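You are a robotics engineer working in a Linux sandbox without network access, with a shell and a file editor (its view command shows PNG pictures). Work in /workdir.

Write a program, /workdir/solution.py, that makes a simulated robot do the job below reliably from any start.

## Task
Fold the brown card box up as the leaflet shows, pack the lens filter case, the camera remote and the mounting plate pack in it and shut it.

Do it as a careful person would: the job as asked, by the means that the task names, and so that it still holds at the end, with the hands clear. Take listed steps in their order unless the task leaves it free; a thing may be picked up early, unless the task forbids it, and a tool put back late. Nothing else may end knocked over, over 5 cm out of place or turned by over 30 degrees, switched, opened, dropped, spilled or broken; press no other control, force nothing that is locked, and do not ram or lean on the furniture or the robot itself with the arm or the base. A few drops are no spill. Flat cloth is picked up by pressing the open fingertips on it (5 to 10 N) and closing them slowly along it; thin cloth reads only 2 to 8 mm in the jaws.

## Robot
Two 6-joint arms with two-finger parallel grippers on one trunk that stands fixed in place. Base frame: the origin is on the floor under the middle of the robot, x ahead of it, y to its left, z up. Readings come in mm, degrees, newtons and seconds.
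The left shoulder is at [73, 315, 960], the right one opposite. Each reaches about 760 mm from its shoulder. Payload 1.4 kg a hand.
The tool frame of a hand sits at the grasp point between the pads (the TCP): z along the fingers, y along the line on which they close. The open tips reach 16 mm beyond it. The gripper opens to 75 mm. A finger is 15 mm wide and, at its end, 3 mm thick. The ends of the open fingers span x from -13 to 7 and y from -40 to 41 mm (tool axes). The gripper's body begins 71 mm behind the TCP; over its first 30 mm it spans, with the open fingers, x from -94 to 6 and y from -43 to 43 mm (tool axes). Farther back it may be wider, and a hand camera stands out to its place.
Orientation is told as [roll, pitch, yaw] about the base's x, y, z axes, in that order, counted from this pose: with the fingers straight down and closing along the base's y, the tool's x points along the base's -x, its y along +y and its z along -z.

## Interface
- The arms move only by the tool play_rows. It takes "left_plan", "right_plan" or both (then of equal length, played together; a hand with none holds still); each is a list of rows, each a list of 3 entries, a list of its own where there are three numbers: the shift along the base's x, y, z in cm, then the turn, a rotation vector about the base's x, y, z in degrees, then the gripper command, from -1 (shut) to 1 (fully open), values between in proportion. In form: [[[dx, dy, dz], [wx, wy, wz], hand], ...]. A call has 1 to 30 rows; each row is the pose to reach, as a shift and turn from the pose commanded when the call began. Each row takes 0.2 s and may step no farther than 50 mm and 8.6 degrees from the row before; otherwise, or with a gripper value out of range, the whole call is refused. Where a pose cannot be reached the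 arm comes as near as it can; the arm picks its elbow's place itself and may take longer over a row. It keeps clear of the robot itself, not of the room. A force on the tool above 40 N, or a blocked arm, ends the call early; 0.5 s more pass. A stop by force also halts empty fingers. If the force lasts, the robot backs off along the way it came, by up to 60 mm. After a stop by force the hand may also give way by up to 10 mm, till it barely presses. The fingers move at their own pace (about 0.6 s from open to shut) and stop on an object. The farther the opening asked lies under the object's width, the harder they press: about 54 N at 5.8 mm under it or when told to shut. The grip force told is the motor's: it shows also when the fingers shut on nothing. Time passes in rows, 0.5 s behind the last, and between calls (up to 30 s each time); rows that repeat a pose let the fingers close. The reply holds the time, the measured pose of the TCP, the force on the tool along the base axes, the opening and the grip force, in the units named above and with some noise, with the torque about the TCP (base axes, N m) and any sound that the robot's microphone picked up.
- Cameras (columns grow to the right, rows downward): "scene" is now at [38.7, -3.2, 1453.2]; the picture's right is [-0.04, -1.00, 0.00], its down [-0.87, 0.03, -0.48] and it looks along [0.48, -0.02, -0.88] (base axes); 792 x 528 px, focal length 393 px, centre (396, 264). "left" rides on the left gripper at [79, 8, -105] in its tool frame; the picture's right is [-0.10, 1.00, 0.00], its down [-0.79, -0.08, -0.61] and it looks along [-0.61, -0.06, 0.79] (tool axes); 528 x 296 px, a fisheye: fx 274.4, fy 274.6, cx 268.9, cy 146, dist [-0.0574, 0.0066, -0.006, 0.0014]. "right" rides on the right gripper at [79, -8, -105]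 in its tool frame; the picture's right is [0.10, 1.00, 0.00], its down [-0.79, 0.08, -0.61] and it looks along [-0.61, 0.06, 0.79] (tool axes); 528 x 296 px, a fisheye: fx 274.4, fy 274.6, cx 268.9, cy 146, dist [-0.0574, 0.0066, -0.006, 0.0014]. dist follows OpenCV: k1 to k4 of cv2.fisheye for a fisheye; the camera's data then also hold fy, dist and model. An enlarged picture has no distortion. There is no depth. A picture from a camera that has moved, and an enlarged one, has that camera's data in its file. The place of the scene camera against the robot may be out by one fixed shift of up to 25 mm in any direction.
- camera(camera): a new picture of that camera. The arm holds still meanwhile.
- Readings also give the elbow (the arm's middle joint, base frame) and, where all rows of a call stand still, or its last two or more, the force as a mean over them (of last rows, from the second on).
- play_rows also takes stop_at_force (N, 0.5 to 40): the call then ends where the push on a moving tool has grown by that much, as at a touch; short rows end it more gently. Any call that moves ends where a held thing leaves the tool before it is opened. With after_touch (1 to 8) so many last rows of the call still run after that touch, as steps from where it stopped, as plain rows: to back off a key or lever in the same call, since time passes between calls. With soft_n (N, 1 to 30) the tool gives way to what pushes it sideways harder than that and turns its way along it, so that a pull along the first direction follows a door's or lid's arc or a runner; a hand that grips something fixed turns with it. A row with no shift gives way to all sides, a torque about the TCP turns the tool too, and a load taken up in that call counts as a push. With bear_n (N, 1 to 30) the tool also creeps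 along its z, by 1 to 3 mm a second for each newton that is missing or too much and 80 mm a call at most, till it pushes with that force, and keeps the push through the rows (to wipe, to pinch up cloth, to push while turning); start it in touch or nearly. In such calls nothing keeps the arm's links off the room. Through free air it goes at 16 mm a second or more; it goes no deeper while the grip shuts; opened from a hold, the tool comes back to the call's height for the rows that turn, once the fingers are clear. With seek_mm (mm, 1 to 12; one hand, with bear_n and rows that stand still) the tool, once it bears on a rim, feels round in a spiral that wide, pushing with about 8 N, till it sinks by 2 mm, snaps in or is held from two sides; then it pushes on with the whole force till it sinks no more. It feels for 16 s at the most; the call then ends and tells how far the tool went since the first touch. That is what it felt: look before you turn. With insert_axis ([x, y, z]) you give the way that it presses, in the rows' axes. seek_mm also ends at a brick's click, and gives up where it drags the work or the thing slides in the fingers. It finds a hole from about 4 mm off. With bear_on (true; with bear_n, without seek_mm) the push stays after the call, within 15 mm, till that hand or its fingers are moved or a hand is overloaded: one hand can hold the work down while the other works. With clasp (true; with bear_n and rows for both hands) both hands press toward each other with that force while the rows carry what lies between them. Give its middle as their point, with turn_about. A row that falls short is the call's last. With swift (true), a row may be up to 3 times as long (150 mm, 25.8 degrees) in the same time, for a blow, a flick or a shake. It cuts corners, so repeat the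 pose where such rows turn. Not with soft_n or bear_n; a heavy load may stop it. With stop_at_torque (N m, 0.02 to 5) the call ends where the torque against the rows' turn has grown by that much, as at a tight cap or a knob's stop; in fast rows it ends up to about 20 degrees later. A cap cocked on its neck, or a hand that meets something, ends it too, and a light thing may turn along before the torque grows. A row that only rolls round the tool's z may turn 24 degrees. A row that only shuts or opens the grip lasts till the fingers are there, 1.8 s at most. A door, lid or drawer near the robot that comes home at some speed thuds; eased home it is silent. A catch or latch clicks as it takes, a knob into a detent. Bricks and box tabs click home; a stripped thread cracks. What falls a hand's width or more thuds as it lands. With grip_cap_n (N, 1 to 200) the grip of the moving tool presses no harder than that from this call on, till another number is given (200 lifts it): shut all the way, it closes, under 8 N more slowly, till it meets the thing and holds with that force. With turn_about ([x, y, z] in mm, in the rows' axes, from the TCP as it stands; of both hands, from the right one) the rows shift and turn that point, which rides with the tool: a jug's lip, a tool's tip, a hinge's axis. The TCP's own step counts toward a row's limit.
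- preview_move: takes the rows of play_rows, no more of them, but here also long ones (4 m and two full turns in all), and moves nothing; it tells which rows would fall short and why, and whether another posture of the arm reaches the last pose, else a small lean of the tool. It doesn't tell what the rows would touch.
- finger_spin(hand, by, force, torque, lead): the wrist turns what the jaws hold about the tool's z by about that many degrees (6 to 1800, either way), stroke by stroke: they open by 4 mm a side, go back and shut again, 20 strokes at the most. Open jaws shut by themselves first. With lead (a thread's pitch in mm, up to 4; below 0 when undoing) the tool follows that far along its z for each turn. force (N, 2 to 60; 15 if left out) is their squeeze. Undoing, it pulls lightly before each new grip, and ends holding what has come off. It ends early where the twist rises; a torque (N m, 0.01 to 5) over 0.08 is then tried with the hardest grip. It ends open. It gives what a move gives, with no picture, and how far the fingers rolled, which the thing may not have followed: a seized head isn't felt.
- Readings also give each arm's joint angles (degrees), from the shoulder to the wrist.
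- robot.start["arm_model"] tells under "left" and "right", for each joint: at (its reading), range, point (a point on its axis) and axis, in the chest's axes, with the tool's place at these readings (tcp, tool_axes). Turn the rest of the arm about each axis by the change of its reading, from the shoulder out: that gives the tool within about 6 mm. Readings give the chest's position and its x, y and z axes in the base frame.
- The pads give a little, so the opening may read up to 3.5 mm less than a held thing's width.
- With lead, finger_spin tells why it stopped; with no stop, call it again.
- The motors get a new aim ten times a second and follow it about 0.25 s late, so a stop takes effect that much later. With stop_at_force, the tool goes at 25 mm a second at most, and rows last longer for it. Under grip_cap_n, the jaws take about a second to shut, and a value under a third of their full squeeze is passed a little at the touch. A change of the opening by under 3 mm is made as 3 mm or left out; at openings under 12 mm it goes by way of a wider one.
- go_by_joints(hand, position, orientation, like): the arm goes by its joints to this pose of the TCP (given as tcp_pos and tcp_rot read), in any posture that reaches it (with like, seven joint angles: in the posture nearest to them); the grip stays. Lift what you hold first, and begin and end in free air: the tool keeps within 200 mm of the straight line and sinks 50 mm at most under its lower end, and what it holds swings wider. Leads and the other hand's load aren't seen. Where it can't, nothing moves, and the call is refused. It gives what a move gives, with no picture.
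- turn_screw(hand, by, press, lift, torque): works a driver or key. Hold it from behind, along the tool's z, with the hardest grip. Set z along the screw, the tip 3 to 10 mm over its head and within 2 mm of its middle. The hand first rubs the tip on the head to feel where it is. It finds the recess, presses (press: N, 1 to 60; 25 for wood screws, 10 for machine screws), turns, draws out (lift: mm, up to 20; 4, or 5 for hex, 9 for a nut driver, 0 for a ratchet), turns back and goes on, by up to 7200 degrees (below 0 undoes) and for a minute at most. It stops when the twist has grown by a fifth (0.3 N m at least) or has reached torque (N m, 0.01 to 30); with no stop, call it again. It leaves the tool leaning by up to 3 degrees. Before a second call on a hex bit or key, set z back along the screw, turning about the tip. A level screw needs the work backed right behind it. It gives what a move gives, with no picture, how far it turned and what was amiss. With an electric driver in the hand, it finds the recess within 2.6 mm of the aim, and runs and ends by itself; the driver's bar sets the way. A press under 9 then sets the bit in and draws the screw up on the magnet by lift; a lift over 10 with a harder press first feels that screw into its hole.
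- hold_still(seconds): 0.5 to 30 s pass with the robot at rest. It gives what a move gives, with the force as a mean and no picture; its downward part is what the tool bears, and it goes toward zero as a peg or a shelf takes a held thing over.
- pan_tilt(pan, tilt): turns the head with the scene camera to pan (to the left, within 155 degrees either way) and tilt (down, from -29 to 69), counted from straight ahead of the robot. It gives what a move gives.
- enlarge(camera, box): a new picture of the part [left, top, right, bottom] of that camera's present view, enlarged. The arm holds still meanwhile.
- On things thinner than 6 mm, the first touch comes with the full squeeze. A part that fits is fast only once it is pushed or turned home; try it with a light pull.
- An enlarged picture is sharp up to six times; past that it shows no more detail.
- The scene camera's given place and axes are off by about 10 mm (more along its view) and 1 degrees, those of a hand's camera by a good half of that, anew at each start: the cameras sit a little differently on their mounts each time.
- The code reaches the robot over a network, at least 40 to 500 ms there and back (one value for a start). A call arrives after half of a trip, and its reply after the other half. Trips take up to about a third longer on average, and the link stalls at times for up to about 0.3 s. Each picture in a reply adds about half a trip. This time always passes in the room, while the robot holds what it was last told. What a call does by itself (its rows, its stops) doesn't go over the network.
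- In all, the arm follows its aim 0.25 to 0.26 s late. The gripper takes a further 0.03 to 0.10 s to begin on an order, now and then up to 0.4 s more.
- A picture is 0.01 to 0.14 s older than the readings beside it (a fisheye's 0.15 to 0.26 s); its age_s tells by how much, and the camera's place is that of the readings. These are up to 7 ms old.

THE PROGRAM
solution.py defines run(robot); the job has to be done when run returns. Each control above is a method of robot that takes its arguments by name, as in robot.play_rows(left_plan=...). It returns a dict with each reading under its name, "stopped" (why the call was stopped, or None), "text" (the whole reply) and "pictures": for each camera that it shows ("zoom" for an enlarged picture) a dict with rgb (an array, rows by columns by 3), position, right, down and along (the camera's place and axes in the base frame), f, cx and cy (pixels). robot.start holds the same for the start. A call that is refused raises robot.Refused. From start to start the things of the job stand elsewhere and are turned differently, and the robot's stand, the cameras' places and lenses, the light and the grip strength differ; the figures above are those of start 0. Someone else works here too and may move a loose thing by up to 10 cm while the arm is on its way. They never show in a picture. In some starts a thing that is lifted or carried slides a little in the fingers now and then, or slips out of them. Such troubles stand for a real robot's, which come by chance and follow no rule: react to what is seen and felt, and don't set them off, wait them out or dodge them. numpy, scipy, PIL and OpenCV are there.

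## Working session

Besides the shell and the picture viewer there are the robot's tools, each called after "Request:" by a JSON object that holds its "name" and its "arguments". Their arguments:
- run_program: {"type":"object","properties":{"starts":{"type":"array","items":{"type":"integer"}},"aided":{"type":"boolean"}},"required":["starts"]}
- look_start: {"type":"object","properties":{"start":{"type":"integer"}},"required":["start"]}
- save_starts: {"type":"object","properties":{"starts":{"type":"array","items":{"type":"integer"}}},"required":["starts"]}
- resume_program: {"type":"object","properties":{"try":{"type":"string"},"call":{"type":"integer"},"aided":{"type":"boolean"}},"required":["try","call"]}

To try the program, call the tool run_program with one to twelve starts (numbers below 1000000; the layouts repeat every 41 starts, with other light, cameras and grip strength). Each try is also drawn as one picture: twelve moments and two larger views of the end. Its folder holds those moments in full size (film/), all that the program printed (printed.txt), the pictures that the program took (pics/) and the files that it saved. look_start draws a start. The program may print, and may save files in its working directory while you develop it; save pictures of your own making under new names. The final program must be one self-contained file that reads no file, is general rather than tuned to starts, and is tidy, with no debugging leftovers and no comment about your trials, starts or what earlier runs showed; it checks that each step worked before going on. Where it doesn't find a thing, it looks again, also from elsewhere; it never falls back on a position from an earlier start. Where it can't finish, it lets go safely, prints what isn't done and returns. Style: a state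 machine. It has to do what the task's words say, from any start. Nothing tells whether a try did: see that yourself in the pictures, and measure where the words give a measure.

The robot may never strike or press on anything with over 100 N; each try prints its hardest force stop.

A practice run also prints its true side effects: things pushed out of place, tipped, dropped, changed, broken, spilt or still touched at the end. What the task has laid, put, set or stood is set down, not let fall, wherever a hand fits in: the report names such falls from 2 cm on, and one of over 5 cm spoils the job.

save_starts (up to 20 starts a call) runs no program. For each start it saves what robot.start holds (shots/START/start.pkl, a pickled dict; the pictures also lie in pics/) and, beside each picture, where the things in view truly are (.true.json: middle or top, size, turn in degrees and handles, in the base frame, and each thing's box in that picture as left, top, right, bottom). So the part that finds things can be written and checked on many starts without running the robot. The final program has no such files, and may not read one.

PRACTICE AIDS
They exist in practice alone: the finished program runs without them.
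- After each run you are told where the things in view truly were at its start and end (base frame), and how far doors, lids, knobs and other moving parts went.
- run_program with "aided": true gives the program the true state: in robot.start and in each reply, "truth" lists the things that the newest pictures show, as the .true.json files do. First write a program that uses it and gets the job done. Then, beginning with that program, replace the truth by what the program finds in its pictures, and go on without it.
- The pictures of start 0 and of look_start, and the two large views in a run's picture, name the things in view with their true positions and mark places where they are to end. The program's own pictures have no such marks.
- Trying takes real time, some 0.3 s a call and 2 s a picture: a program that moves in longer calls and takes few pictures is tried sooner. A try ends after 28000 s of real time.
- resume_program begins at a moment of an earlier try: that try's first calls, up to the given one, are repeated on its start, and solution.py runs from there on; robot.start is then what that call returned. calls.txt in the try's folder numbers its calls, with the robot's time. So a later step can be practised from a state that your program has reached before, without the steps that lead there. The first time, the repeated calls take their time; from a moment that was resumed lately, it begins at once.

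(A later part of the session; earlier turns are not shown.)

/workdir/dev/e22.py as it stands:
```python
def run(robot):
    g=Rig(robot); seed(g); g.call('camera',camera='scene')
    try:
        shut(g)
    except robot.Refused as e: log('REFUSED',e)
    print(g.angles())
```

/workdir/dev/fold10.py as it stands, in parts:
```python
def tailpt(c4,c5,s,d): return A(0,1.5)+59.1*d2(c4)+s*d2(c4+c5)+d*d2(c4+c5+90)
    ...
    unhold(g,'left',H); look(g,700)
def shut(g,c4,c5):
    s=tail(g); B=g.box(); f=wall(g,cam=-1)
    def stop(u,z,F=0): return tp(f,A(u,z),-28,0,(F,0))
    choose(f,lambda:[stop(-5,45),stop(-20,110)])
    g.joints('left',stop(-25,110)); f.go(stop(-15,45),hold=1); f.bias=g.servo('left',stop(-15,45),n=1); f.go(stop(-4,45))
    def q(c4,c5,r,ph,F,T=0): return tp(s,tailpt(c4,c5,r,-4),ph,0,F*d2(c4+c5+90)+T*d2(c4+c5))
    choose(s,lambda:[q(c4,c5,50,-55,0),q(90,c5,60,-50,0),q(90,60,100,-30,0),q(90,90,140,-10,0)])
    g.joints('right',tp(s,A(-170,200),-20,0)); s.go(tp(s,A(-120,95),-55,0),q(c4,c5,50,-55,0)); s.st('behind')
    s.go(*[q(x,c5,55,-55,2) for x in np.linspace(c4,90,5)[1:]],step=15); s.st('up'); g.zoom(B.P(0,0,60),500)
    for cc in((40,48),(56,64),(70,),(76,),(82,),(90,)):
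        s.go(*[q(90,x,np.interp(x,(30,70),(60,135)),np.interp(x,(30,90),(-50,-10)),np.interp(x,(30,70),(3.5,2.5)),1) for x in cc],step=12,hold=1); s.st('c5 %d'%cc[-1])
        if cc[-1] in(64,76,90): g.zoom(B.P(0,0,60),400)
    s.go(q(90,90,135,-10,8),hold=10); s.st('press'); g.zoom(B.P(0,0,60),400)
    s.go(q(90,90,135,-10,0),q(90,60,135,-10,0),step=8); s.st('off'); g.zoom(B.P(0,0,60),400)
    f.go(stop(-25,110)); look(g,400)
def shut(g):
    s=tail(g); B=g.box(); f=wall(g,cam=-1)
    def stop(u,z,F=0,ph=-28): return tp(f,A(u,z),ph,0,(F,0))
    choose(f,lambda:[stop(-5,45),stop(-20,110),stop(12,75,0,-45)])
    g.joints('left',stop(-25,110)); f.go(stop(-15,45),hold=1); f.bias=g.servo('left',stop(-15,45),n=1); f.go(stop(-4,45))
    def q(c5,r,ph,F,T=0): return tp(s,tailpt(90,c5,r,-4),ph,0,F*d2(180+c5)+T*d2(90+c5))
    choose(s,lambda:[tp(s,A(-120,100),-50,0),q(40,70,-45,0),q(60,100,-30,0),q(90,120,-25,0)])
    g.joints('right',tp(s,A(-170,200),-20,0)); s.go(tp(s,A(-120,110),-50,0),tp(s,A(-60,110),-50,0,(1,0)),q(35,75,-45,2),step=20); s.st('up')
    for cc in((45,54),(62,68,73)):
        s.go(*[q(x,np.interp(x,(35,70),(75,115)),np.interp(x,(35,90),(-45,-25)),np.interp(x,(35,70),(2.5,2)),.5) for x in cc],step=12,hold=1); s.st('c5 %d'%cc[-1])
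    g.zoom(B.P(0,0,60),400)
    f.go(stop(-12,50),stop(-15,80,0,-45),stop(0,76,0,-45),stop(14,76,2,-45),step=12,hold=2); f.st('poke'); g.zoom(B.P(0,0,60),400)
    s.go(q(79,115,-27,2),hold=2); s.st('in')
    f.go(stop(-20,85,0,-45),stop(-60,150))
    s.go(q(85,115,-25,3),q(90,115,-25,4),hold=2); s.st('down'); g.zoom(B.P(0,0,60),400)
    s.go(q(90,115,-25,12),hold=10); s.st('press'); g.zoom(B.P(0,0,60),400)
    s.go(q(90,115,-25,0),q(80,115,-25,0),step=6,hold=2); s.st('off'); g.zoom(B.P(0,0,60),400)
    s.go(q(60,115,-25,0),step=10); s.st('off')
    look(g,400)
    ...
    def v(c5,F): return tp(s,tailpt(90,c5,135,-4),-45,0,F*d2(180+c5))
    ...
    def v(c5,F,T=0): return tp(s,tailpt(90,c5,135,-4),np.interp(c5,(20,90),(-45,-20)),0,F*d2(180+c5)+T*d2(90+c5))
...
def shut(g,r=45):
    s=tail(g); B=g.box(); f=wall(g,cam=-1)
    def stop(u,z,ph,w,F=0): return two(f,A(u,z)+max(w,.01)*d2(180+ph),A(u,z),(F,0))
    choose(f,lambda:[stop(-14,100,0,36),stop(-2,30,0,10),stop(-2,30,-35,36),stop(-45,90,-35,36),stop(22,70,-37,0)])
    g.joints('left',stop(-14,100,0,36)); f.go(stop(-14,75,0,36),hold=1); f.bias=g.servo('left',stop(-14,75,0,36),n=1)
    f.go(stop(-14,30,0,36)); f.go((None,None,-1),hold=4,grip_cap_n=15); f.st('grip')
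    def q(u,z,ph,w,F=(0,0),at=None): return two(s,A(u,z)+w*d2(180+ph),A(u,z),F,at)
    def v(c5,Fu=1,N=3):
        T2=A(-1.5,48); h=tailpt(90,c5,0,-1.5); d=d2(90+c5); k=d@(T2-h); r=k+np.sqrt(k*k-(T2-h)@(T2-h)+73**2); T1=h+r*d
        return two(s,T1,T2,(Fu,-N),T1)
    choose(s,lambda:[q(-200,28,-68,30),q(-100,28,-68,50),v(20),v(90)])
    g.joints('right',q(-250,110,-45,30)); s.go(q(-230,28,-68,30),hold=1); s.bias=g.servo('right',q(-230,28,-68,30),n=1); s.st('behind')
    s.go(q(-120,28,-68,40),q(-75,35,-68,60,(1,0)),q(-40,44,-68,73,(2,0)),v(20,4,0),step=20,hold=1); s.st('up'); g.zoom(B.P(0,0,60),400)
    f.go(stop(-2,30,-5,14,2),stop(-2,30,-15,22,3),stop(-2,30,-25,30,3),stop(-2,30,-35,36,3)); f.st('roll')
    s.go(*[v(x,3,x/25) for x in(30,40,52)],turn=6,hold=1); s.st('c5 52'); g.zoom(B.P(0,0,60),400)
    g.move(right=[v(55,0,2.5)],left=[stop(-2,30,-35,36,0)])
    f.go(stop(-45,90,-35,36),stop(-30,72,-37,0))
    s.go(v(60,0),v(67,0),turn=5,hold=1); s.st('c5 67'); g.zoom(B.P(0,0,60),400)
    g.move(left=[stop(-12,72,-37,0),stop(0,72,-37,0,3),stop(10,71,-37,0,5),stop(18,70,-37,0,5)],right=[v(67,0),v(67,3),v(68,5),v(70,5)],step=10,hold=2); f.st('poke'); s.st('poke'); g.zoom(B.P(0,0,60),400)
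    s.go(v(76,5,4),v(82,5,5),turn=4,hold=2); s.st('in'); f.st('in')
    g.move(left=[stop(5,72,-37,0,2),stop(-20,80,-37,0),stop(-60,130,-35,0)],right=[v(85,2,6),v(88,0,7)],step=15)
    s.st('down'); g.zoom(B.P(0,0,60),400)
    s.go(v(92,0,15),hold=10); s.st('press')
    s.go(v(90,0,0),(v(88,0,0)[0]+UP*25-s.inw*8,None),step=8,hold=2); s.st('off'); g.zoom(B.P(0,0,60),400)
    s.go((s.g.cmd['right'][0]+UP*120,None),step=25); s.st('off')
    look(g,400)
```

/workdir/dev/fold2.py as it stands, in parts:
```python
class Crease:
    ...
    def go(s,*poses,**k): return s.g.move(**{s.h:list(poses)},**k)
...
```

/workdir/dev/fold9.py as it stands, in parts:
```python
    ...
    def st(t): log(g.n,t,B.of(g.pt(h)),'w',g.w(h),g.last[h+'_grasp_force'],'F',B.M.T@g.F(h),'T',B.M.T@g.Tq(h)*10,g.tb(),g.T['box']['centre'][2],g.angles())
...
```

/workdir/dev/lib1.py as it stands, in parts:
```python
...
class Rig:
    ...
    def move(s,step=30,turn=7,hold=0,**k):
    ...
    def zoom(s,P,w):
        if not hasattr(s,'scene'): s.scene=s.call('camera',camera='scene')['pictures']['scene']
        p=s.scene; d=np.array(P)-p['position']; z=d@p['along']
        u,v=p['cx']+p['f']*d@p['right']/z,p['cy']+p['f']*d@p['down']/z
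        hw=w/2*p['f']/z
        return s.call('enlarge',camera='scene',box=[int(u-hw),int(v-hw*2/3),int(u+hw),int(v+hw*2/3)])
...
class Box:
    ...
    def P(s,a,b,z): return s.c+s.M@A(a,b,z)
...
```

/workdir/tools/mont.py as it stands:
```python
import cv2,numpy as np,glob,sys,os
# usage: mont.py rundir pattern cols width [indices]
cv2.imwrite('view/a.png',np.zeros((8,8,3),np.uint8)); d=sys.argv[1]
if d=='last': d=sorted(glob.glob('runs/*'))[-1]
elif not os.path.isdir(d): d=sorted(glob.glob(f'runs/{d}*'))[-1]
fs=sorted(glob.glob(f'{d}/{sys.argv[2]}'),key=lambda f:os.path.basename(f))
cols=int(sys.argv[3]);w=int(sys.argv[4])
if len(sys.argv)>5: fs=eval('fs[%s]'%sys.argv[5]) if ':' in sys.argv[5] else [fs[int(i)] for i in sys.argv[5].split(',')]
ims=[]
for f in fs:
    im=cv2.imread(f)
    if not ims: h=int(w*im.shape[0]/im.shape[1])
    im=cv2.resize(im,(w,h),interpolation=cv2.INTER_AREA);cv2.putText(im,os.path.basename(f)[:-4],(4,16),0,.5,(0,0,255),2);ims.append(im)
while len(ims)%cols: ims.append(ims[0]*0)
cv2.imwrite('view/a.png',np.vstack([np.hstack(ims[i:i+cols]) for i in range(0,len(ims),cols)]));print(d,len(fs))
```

View /workdir/view/a.png

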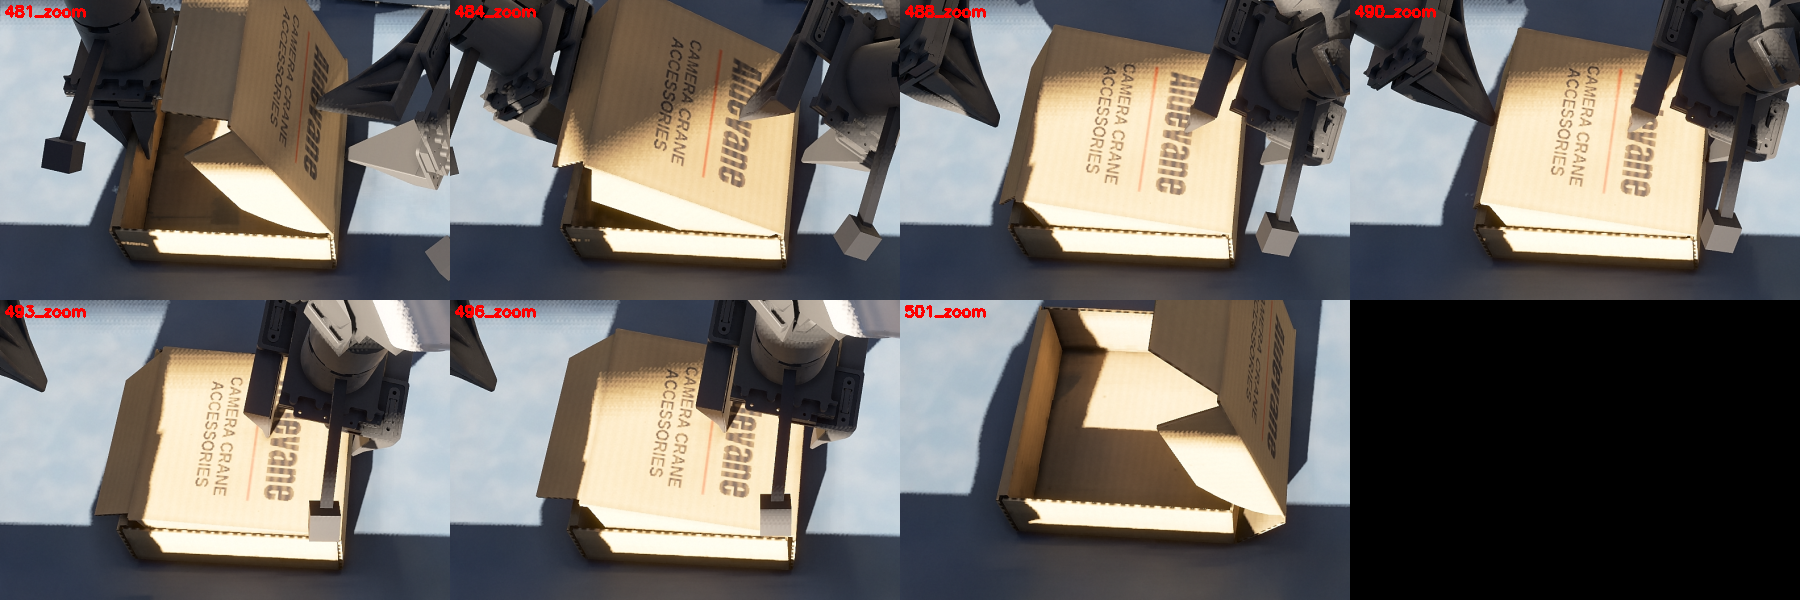

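```bash
cd /workdir; python3 - <<'E'
s=open('dev/fold10.py').read()
i=s.rindex('def shut(')
t=s[i:]
t=t.replace("h=tailpt(90,c5,0,-1.5)","h=tailpt(90,c5,0,-5.5)")
a=t.index("    f.go(stop(-45,90,-35,36),stop(-30,72,-37,0))"); b=t.index("    s.st('down')")
t=t[:a]+"""    f.go(stop(-45,90,-35,36),stop(-20,72,-37,0))
    s.go(v(57,0),turn=5,hold=1); s.st('c5 57'); g.zoom(B.P(0,0,60),400)
    g.move(left=[stop(5,76,-37,0),stop(15,76,-37,0,3),stop(26,73,-37,0,5),stop(36,70,-37,0,5)],right=[v(57,0),v(57,3,4),v(58,5,5),v(60,5,5)],step=10,hold=2); f.st('poke'); s.st('poke'); g.zoom(B.P(0,0,60),400)
    g.move(left=[stop(30,70,-37,0,4),stop(24,70,-37,0,4)],right=[v(66,4,5),v(72,4,5)],turn=3,hold=1); s.st('in'); f.st('in')
    g.move(left=[stop(19,70,-37,0,4)],right=[v(80,4,6)],turn=3,hold=2); s.st('in'); f.st('in')
    g.move(left=[stop(5,72,-37,0,2),stop(-20,80,-37,0),stop(-60,130,-35,0)],right=[v(85,2,7),v(88,0,8)],step=15)
"""+t[b:]
open('dev/fold10.py','w').write(s[:i]+t)
E
tools/mk dev/e22.py
```

```text
(no output)
```

Request:
{"name": "resume_program", "arguments": {"try": "064_start14", "call": 411, "aided": true}}

```text
start 14: the program ran to its end; ended at 712 s after 33 calls; force stops 0; side effects: none; picture: runs/066_start14/film.png
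truly, at the start (base frame, mm): brown card box middle [355.0, 134.0, 741.0], turned -170.0 degrees; lens filter case middle [676.0, 185.0, 748.0], turned 150.0 degrees; brown card box inside top [356.0, 132.0, 743.0], turned -170.0 degrees; camera remote middle [378.0, 469.0, 748.0], turned -31.0 degrees; mounting plate pack middle [622.0, -454.0, 748.0], turned -9.0 degrees; brown card box right back ear middle [257.0, -4.0, 741.0], turned to 0.0 degrees (shut 90.0, open 0.0); brown card box front wall middle [334.0, 253.0, 741.0], turned to -0.0 degrees (shut 90.0, open 0.0); brown card box right lid wing middle [290.0, -123.0, 741.0], turned to 0.0 degrees (shut 90.0, open 0.0); brown card box wall top middle [328.0, 285.0, 741.0], turned to -0.0 degrees (shut 90.0, open 0.0); brown card box back wall middle [377.0, 14.0, 741.0], turned to -0.0 degrees (shut 90.0, open 0.0); brown card box inner wall middle [322.0, 317.0, 741.0], turned to -0.0 degrees (shut 90.0, open 0.0); brown card box right front ear middle [215.0, 228.0, 741.0], turned to -0.0 degrees (shut 90.0, open 0.0); brown card box lid middle [397.0, -100.0, 741.0], turned to 0.0 degrees (shut 90.0, open 0.0); brown card box left front ear middle [453.0, 271.0, 741.0], turned to -0.0 degrees (shut 90.0, open 0.0); brown card box right side middle [236.0, 112.0, 741.0], turned to 0.0 degrees (shut 90.0, open 0.0); brown card box left side middle [474.0, 155.0, 741.0], turned to 0.0 degrees (shut 90.0, open 0.0)
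truly, at the end (base frame, mm): brown card box middle [423.0, 159.0, 741.0], turned 179.0 degrees; lens filter case middle [676.0, 185.0, 748.0], turned 150.0 degrees; brown card box inside top [422.0, 157.0, 743.0], turned 179.0 degrees; camera remote middle [378.0, 469.0, 748.0], turned -31.0 degrees; mounting plate pack middle [622.0, -454.0, 748.0], turned -9.0 degrees; brown card box wall top middle [425.0, 247.0, 801.0], turned to 82.0 degrees (shut 90.0, open 0.0); brown card box front wall middle [425.0, 251.0, 771.0], turned to 89.6 degrees (shut 90.0, open 0.0); brown card box inner wall middle [425.0, 244.0, 772.0], turned to 97.2 degrees (shut 90.0, open 0.0); brown card box lid flap middle [425.0, 239.0, 770.0], turned to 86.0 degrees (shut 90.0, open 0.0); brown card box right side middle [331.0, 161.0, 771.0], turned to 90.4 degrees (shut 90.0, open 0.0); brown card box right lid wing middle [336.0, 157.0, 774.0], turned to 91.6 degrees (shut 90.0, open 0.0); brown card box lid middle [422.0, 152.0, 798.0], turned to 93.9 degrees (shut 90.0, open 0.0)
truly, parts that move: brown card box right back ear turns from 90 (shut) to 0 (open) degrees: 0 at the start, 0 to 90.1 on the way, 89.5 at the end; brown card box front wall turns from 90 (shut) to 0 (open) degrees: -0 at the start, -0 to 89.6 on the way, 89.6 at the end; brown card box right lid wing turns from 90 (shut) to 0 (open) degrees: 0 at the start, 0 to 91.7 on the way, 91.6 at the end; brown card box wall top turns from 90 (shut) to 0 (open) degrees: -0 at the start, -0 to 83.3 on the way, 82 at the end; brown card box back wall turns from 90 (shut) to 0 (open) degrees: -0 at the start, -0 to 90.4 on the way, 88 at the end; brown card box inner wall turns from 90 (shut) to 0 (open) degrees: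 -0 at the start, -0 to 97.2 on the way, 97.2 at the end; brown card box right front ear turns from 90 (shut) to 0 (open) degrees: -0 at the start, -0 to -0 on the way, -0 at the end; brown card box lid turns from 90 (shut) to 0 (open) degrees: 0 at the start, 0 to 94.2 on the way, 93.9 at the end
bw~88 fw=90 iw=97 lbe~90 llw~91 ls~90 l=94 lf=86 rbe~90 rlw=92 rs=90 wt=82
```

```bash
cd /workdir; tools/S; python3 tools/mont.py last 'pics/*zoom.png' 3 450 -6:
```

```text
runs/066_start14
choose -1 0 27.2 9.4
6 grip [ 6.3 -1.1 27.6] [-2.7 -1.1 27.6] phi 0.1 w 9.0 gf 32.5 F [-0.1 -0.7  0.6] T 0.06 [423.0, 134.0] y-1 t0 bw=34 llw=91 l=10 lf~80 rlw=92
choose 1 20 21.5 10.1
9 behind [-218.4    0.9   54.3] [-229.6    1.1   26.5] phi -68.0 w 30.0 gf 0.0 F [ 0.1 -1.2 -0.1] T 0.04 [423.0, 135.0] y-1 t0 bw~34 llw=91 l=10 lf=80 rlw=92
10 up [ 19.    6.1 121.2] [ 2.3  5.2 50. ] phi -76.7 w 73.1 gf 0.0 F [-1.6  0.2 -0.1] T 0.01 [423.0, 135.0] y-1 t0 bw=90 llw=91 l=17 lf~80 rlw=92
13 roll [29.7 -2.8 48. ] [-0.4 -2.8 27.3] phi -34.7 w 36.5 gf 0.9 F [-0.9  0.5 -0.3] T 0.05 [424.0, 132.0] y-2 t0 bw=90 llw=91 l=20 lf=80 rlw=92
14 c5 52 [ 46.    2.  103.5] [-0.6  2.  47.1] phi -50.4 w 73.1 gf 0.4 F [-2.7 -0.2  2.2] T -0.15 [424.0, 133.0] y-2 t0 bw=90 llw=91 l=54 lf=80 rlw=92
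18 c5 57 [47.4  1.7 96.8] [-4.3  2.3 45.1] phi -45.0 w 73.1 gf 0.9 F [-0.1 -0.   2.5] T -0.09 [424.0, 133.0] y-2 t0 bw=90 llw=91 l=61 lf=78 rlw=92
20 poke [46.3 -3.  70.5] [46.3 -3.  70.5] phi -39.6 w 0.0 gf 40.6 F [-2.2  1.  -1.1] T -0.01 [422.0, 142.0] y-2 t0 bw=90 llw=91 l=58 lf=129 rlw=92
20 poke [57.   4.6 98.8] [ 4.   3.8 48.6] phi -43.5 w 73.1 gf 0.5 F [-2.9 -0.7  3.6] T -0.21 [422.0, 142.0] y-2 t0 bw=90 llw=91 l=58 lf=129 rlw=92
22 in [69.2  3.1 97.2] [ 8.8  1.9 56. ] phi -34.3 w 73.1 gf 0.8 F [-2.8  0.1  5.8] T -0.25 [423.0, 152.0] y-2 t0 bw=90 llw=91 l=59 lf=130 rlw=92
22 in [34.3 -3.2 69.6] [34.3 -3.2 69.6] phi -39.2 w 0.0 gf 41.0 F [-1.  -1.3 -0.9] T -0.03 [423.0, 152.0] y-2 t0 bw=90 llw=91 l=59 lf=130 rlw=92
23 in [80.   1.8 96.2] [15.6  0.3 61.7] phi -28.2 w 73.1 gf 0.7 F [-4.1  0.6  8.1] T -0.30 [424.0, 162.0] y-1 t0 bw=90 llw=91 l=60 lf=136 rlw=92
23 in [28.8 -2.3 68.9] [28.8 -2.3 68.9] phi -39.1 w 0.0 gf 41.2 F [-0.7 -1.8 -2.3] T -0.06 [424.0, 162.0] y-1 t0 bw=90 llw=91 l=60 lf=136 rlw=92
24 down [72.1  2.6 69.2] [ 2.2  2.9 46.9] phi -17.7 w 73.3 gf 1.3 F [-0.2 -0.8  7.5] T -0.32 [423.0, 159.0] y-1 t0 bw=88 llw=91 l=94 lf=92 rlw=92
26 press [72.5  5.1 66. ] [ 1.2  5.1 48.7] phi -13.6 w 73.3 gf 1.9 F [-1.7  0.1 15.6] T -0.63 [423.0, 159.0] y-1 t0 bw=88 llw=91 l=94 lf=92 rlw=92
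27 off [62.3  3.1 87.3] [-8.5  3.4 69.1] phi -14.4 w 73.1 gf 0.0 F [ 0.4 -1.4 -0.4] T -0.01 [423.0, 159.0] y-1 t0 bw=88 llw=91 l=94 lf=86 rlw=92
29 off [ 60.3   3.9 205.2] [-10.6   4.2 187.4] phi -14.1 w 73.1 gf 0.0 F [-1.7  1.6 -1.4] T -0.00 [423.0, 159.0] y-1 t0 bw=88 llw=91 l=94 lf=86 rlw=92
look [423.0, 159.0] y-1 t0 bw~88 llw~91 l=94 lf=86 rlw=92
444 712.2 s enlarge
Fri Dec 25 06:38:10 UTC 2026
runs/066_start14 6
```

View /workdir/view/a.png

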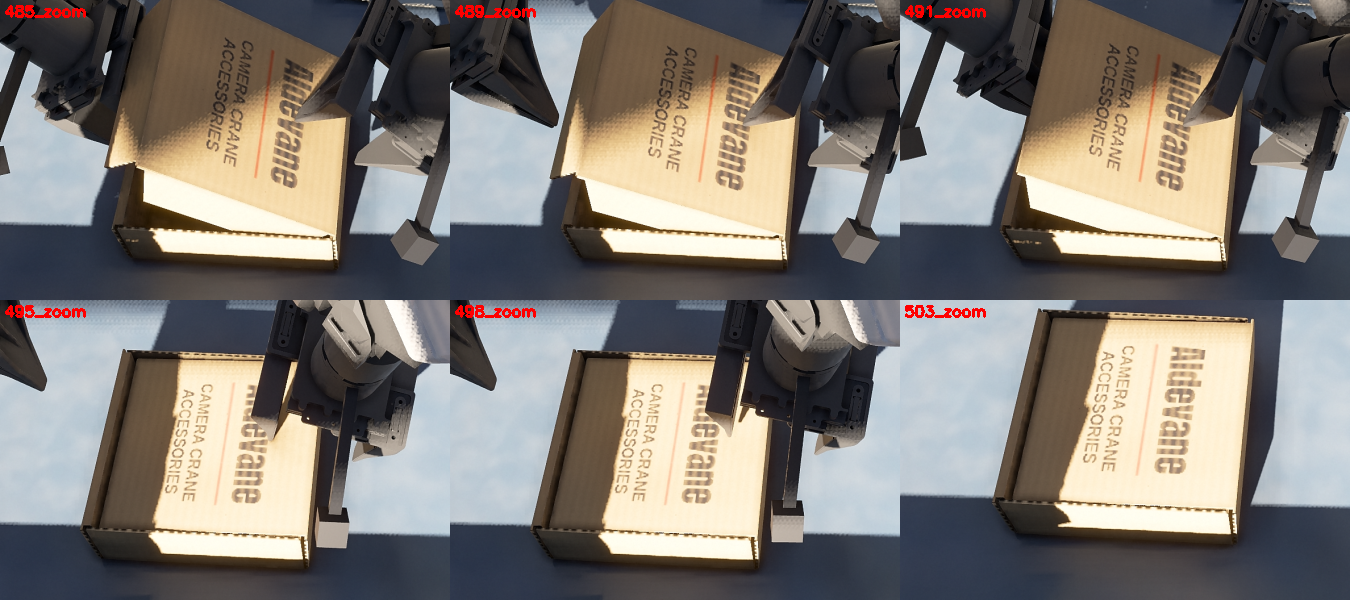

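```bash
cd /workdir; cat tools/top.py; ls tools; python3 - <<'E'
import cv2,numpy as np
ims=[]
for s in range(40):
    im=cv2.imread(f'shots/{s}/pics/000_scene.png'); im=cv2.resize(im,(396,264),interpolation=cv2.INTER_AREA); cv2.putText(im,str(s),(4,18),0,.7,(0,0,255),2); ims.append(im)
cv2.imwrite('view/a.png',np.vstack([np.hstack(ims[i*5:i*5+5]) for i in range(8)])[:,:,:])
E
```

```text
import json,numpy as np,cv2,sys
sys.path.insert(0,'tools')
from rect import load,proj
ims=[]
for s in range(40):
    p=load(f'shots/{s}/pics/000_scene')
    Y,X=np.meshgrid(np.arange(750,-750,-5.),np.arange(950,50,-5.))
    uv=proj(p,np.stack([X,Y,X*0+740],-1)).astype(np.float32)
    im=cv2.remap(p['bgr'],uv[...,0],uv[...,1],cv2.INTER_LINEAR)
    for x in(200,300,400,500,600): cv2.line(im,(0,(950-x)//5),(300,(950-x)//5),(0,0,255) if x==300 else (0,255,255),1) if x in(300,500) else 0
    cv2.line(im,(150,0),(150,180),(0,255,255),1)
    cv2.putText(im,str(s),(2,14),0,.5,(0,0,255),2)
    ims.append(im)
cv2.imwrite('view/a.png',np.vstack([np.hstack(ims[i:i+5]) for i in range(0,40,5)]))
L
R
S
geom.py
km.py
mk
mont.py
rch.py
reach.py
reach2.py
rect.py
summ.py
top.py
```

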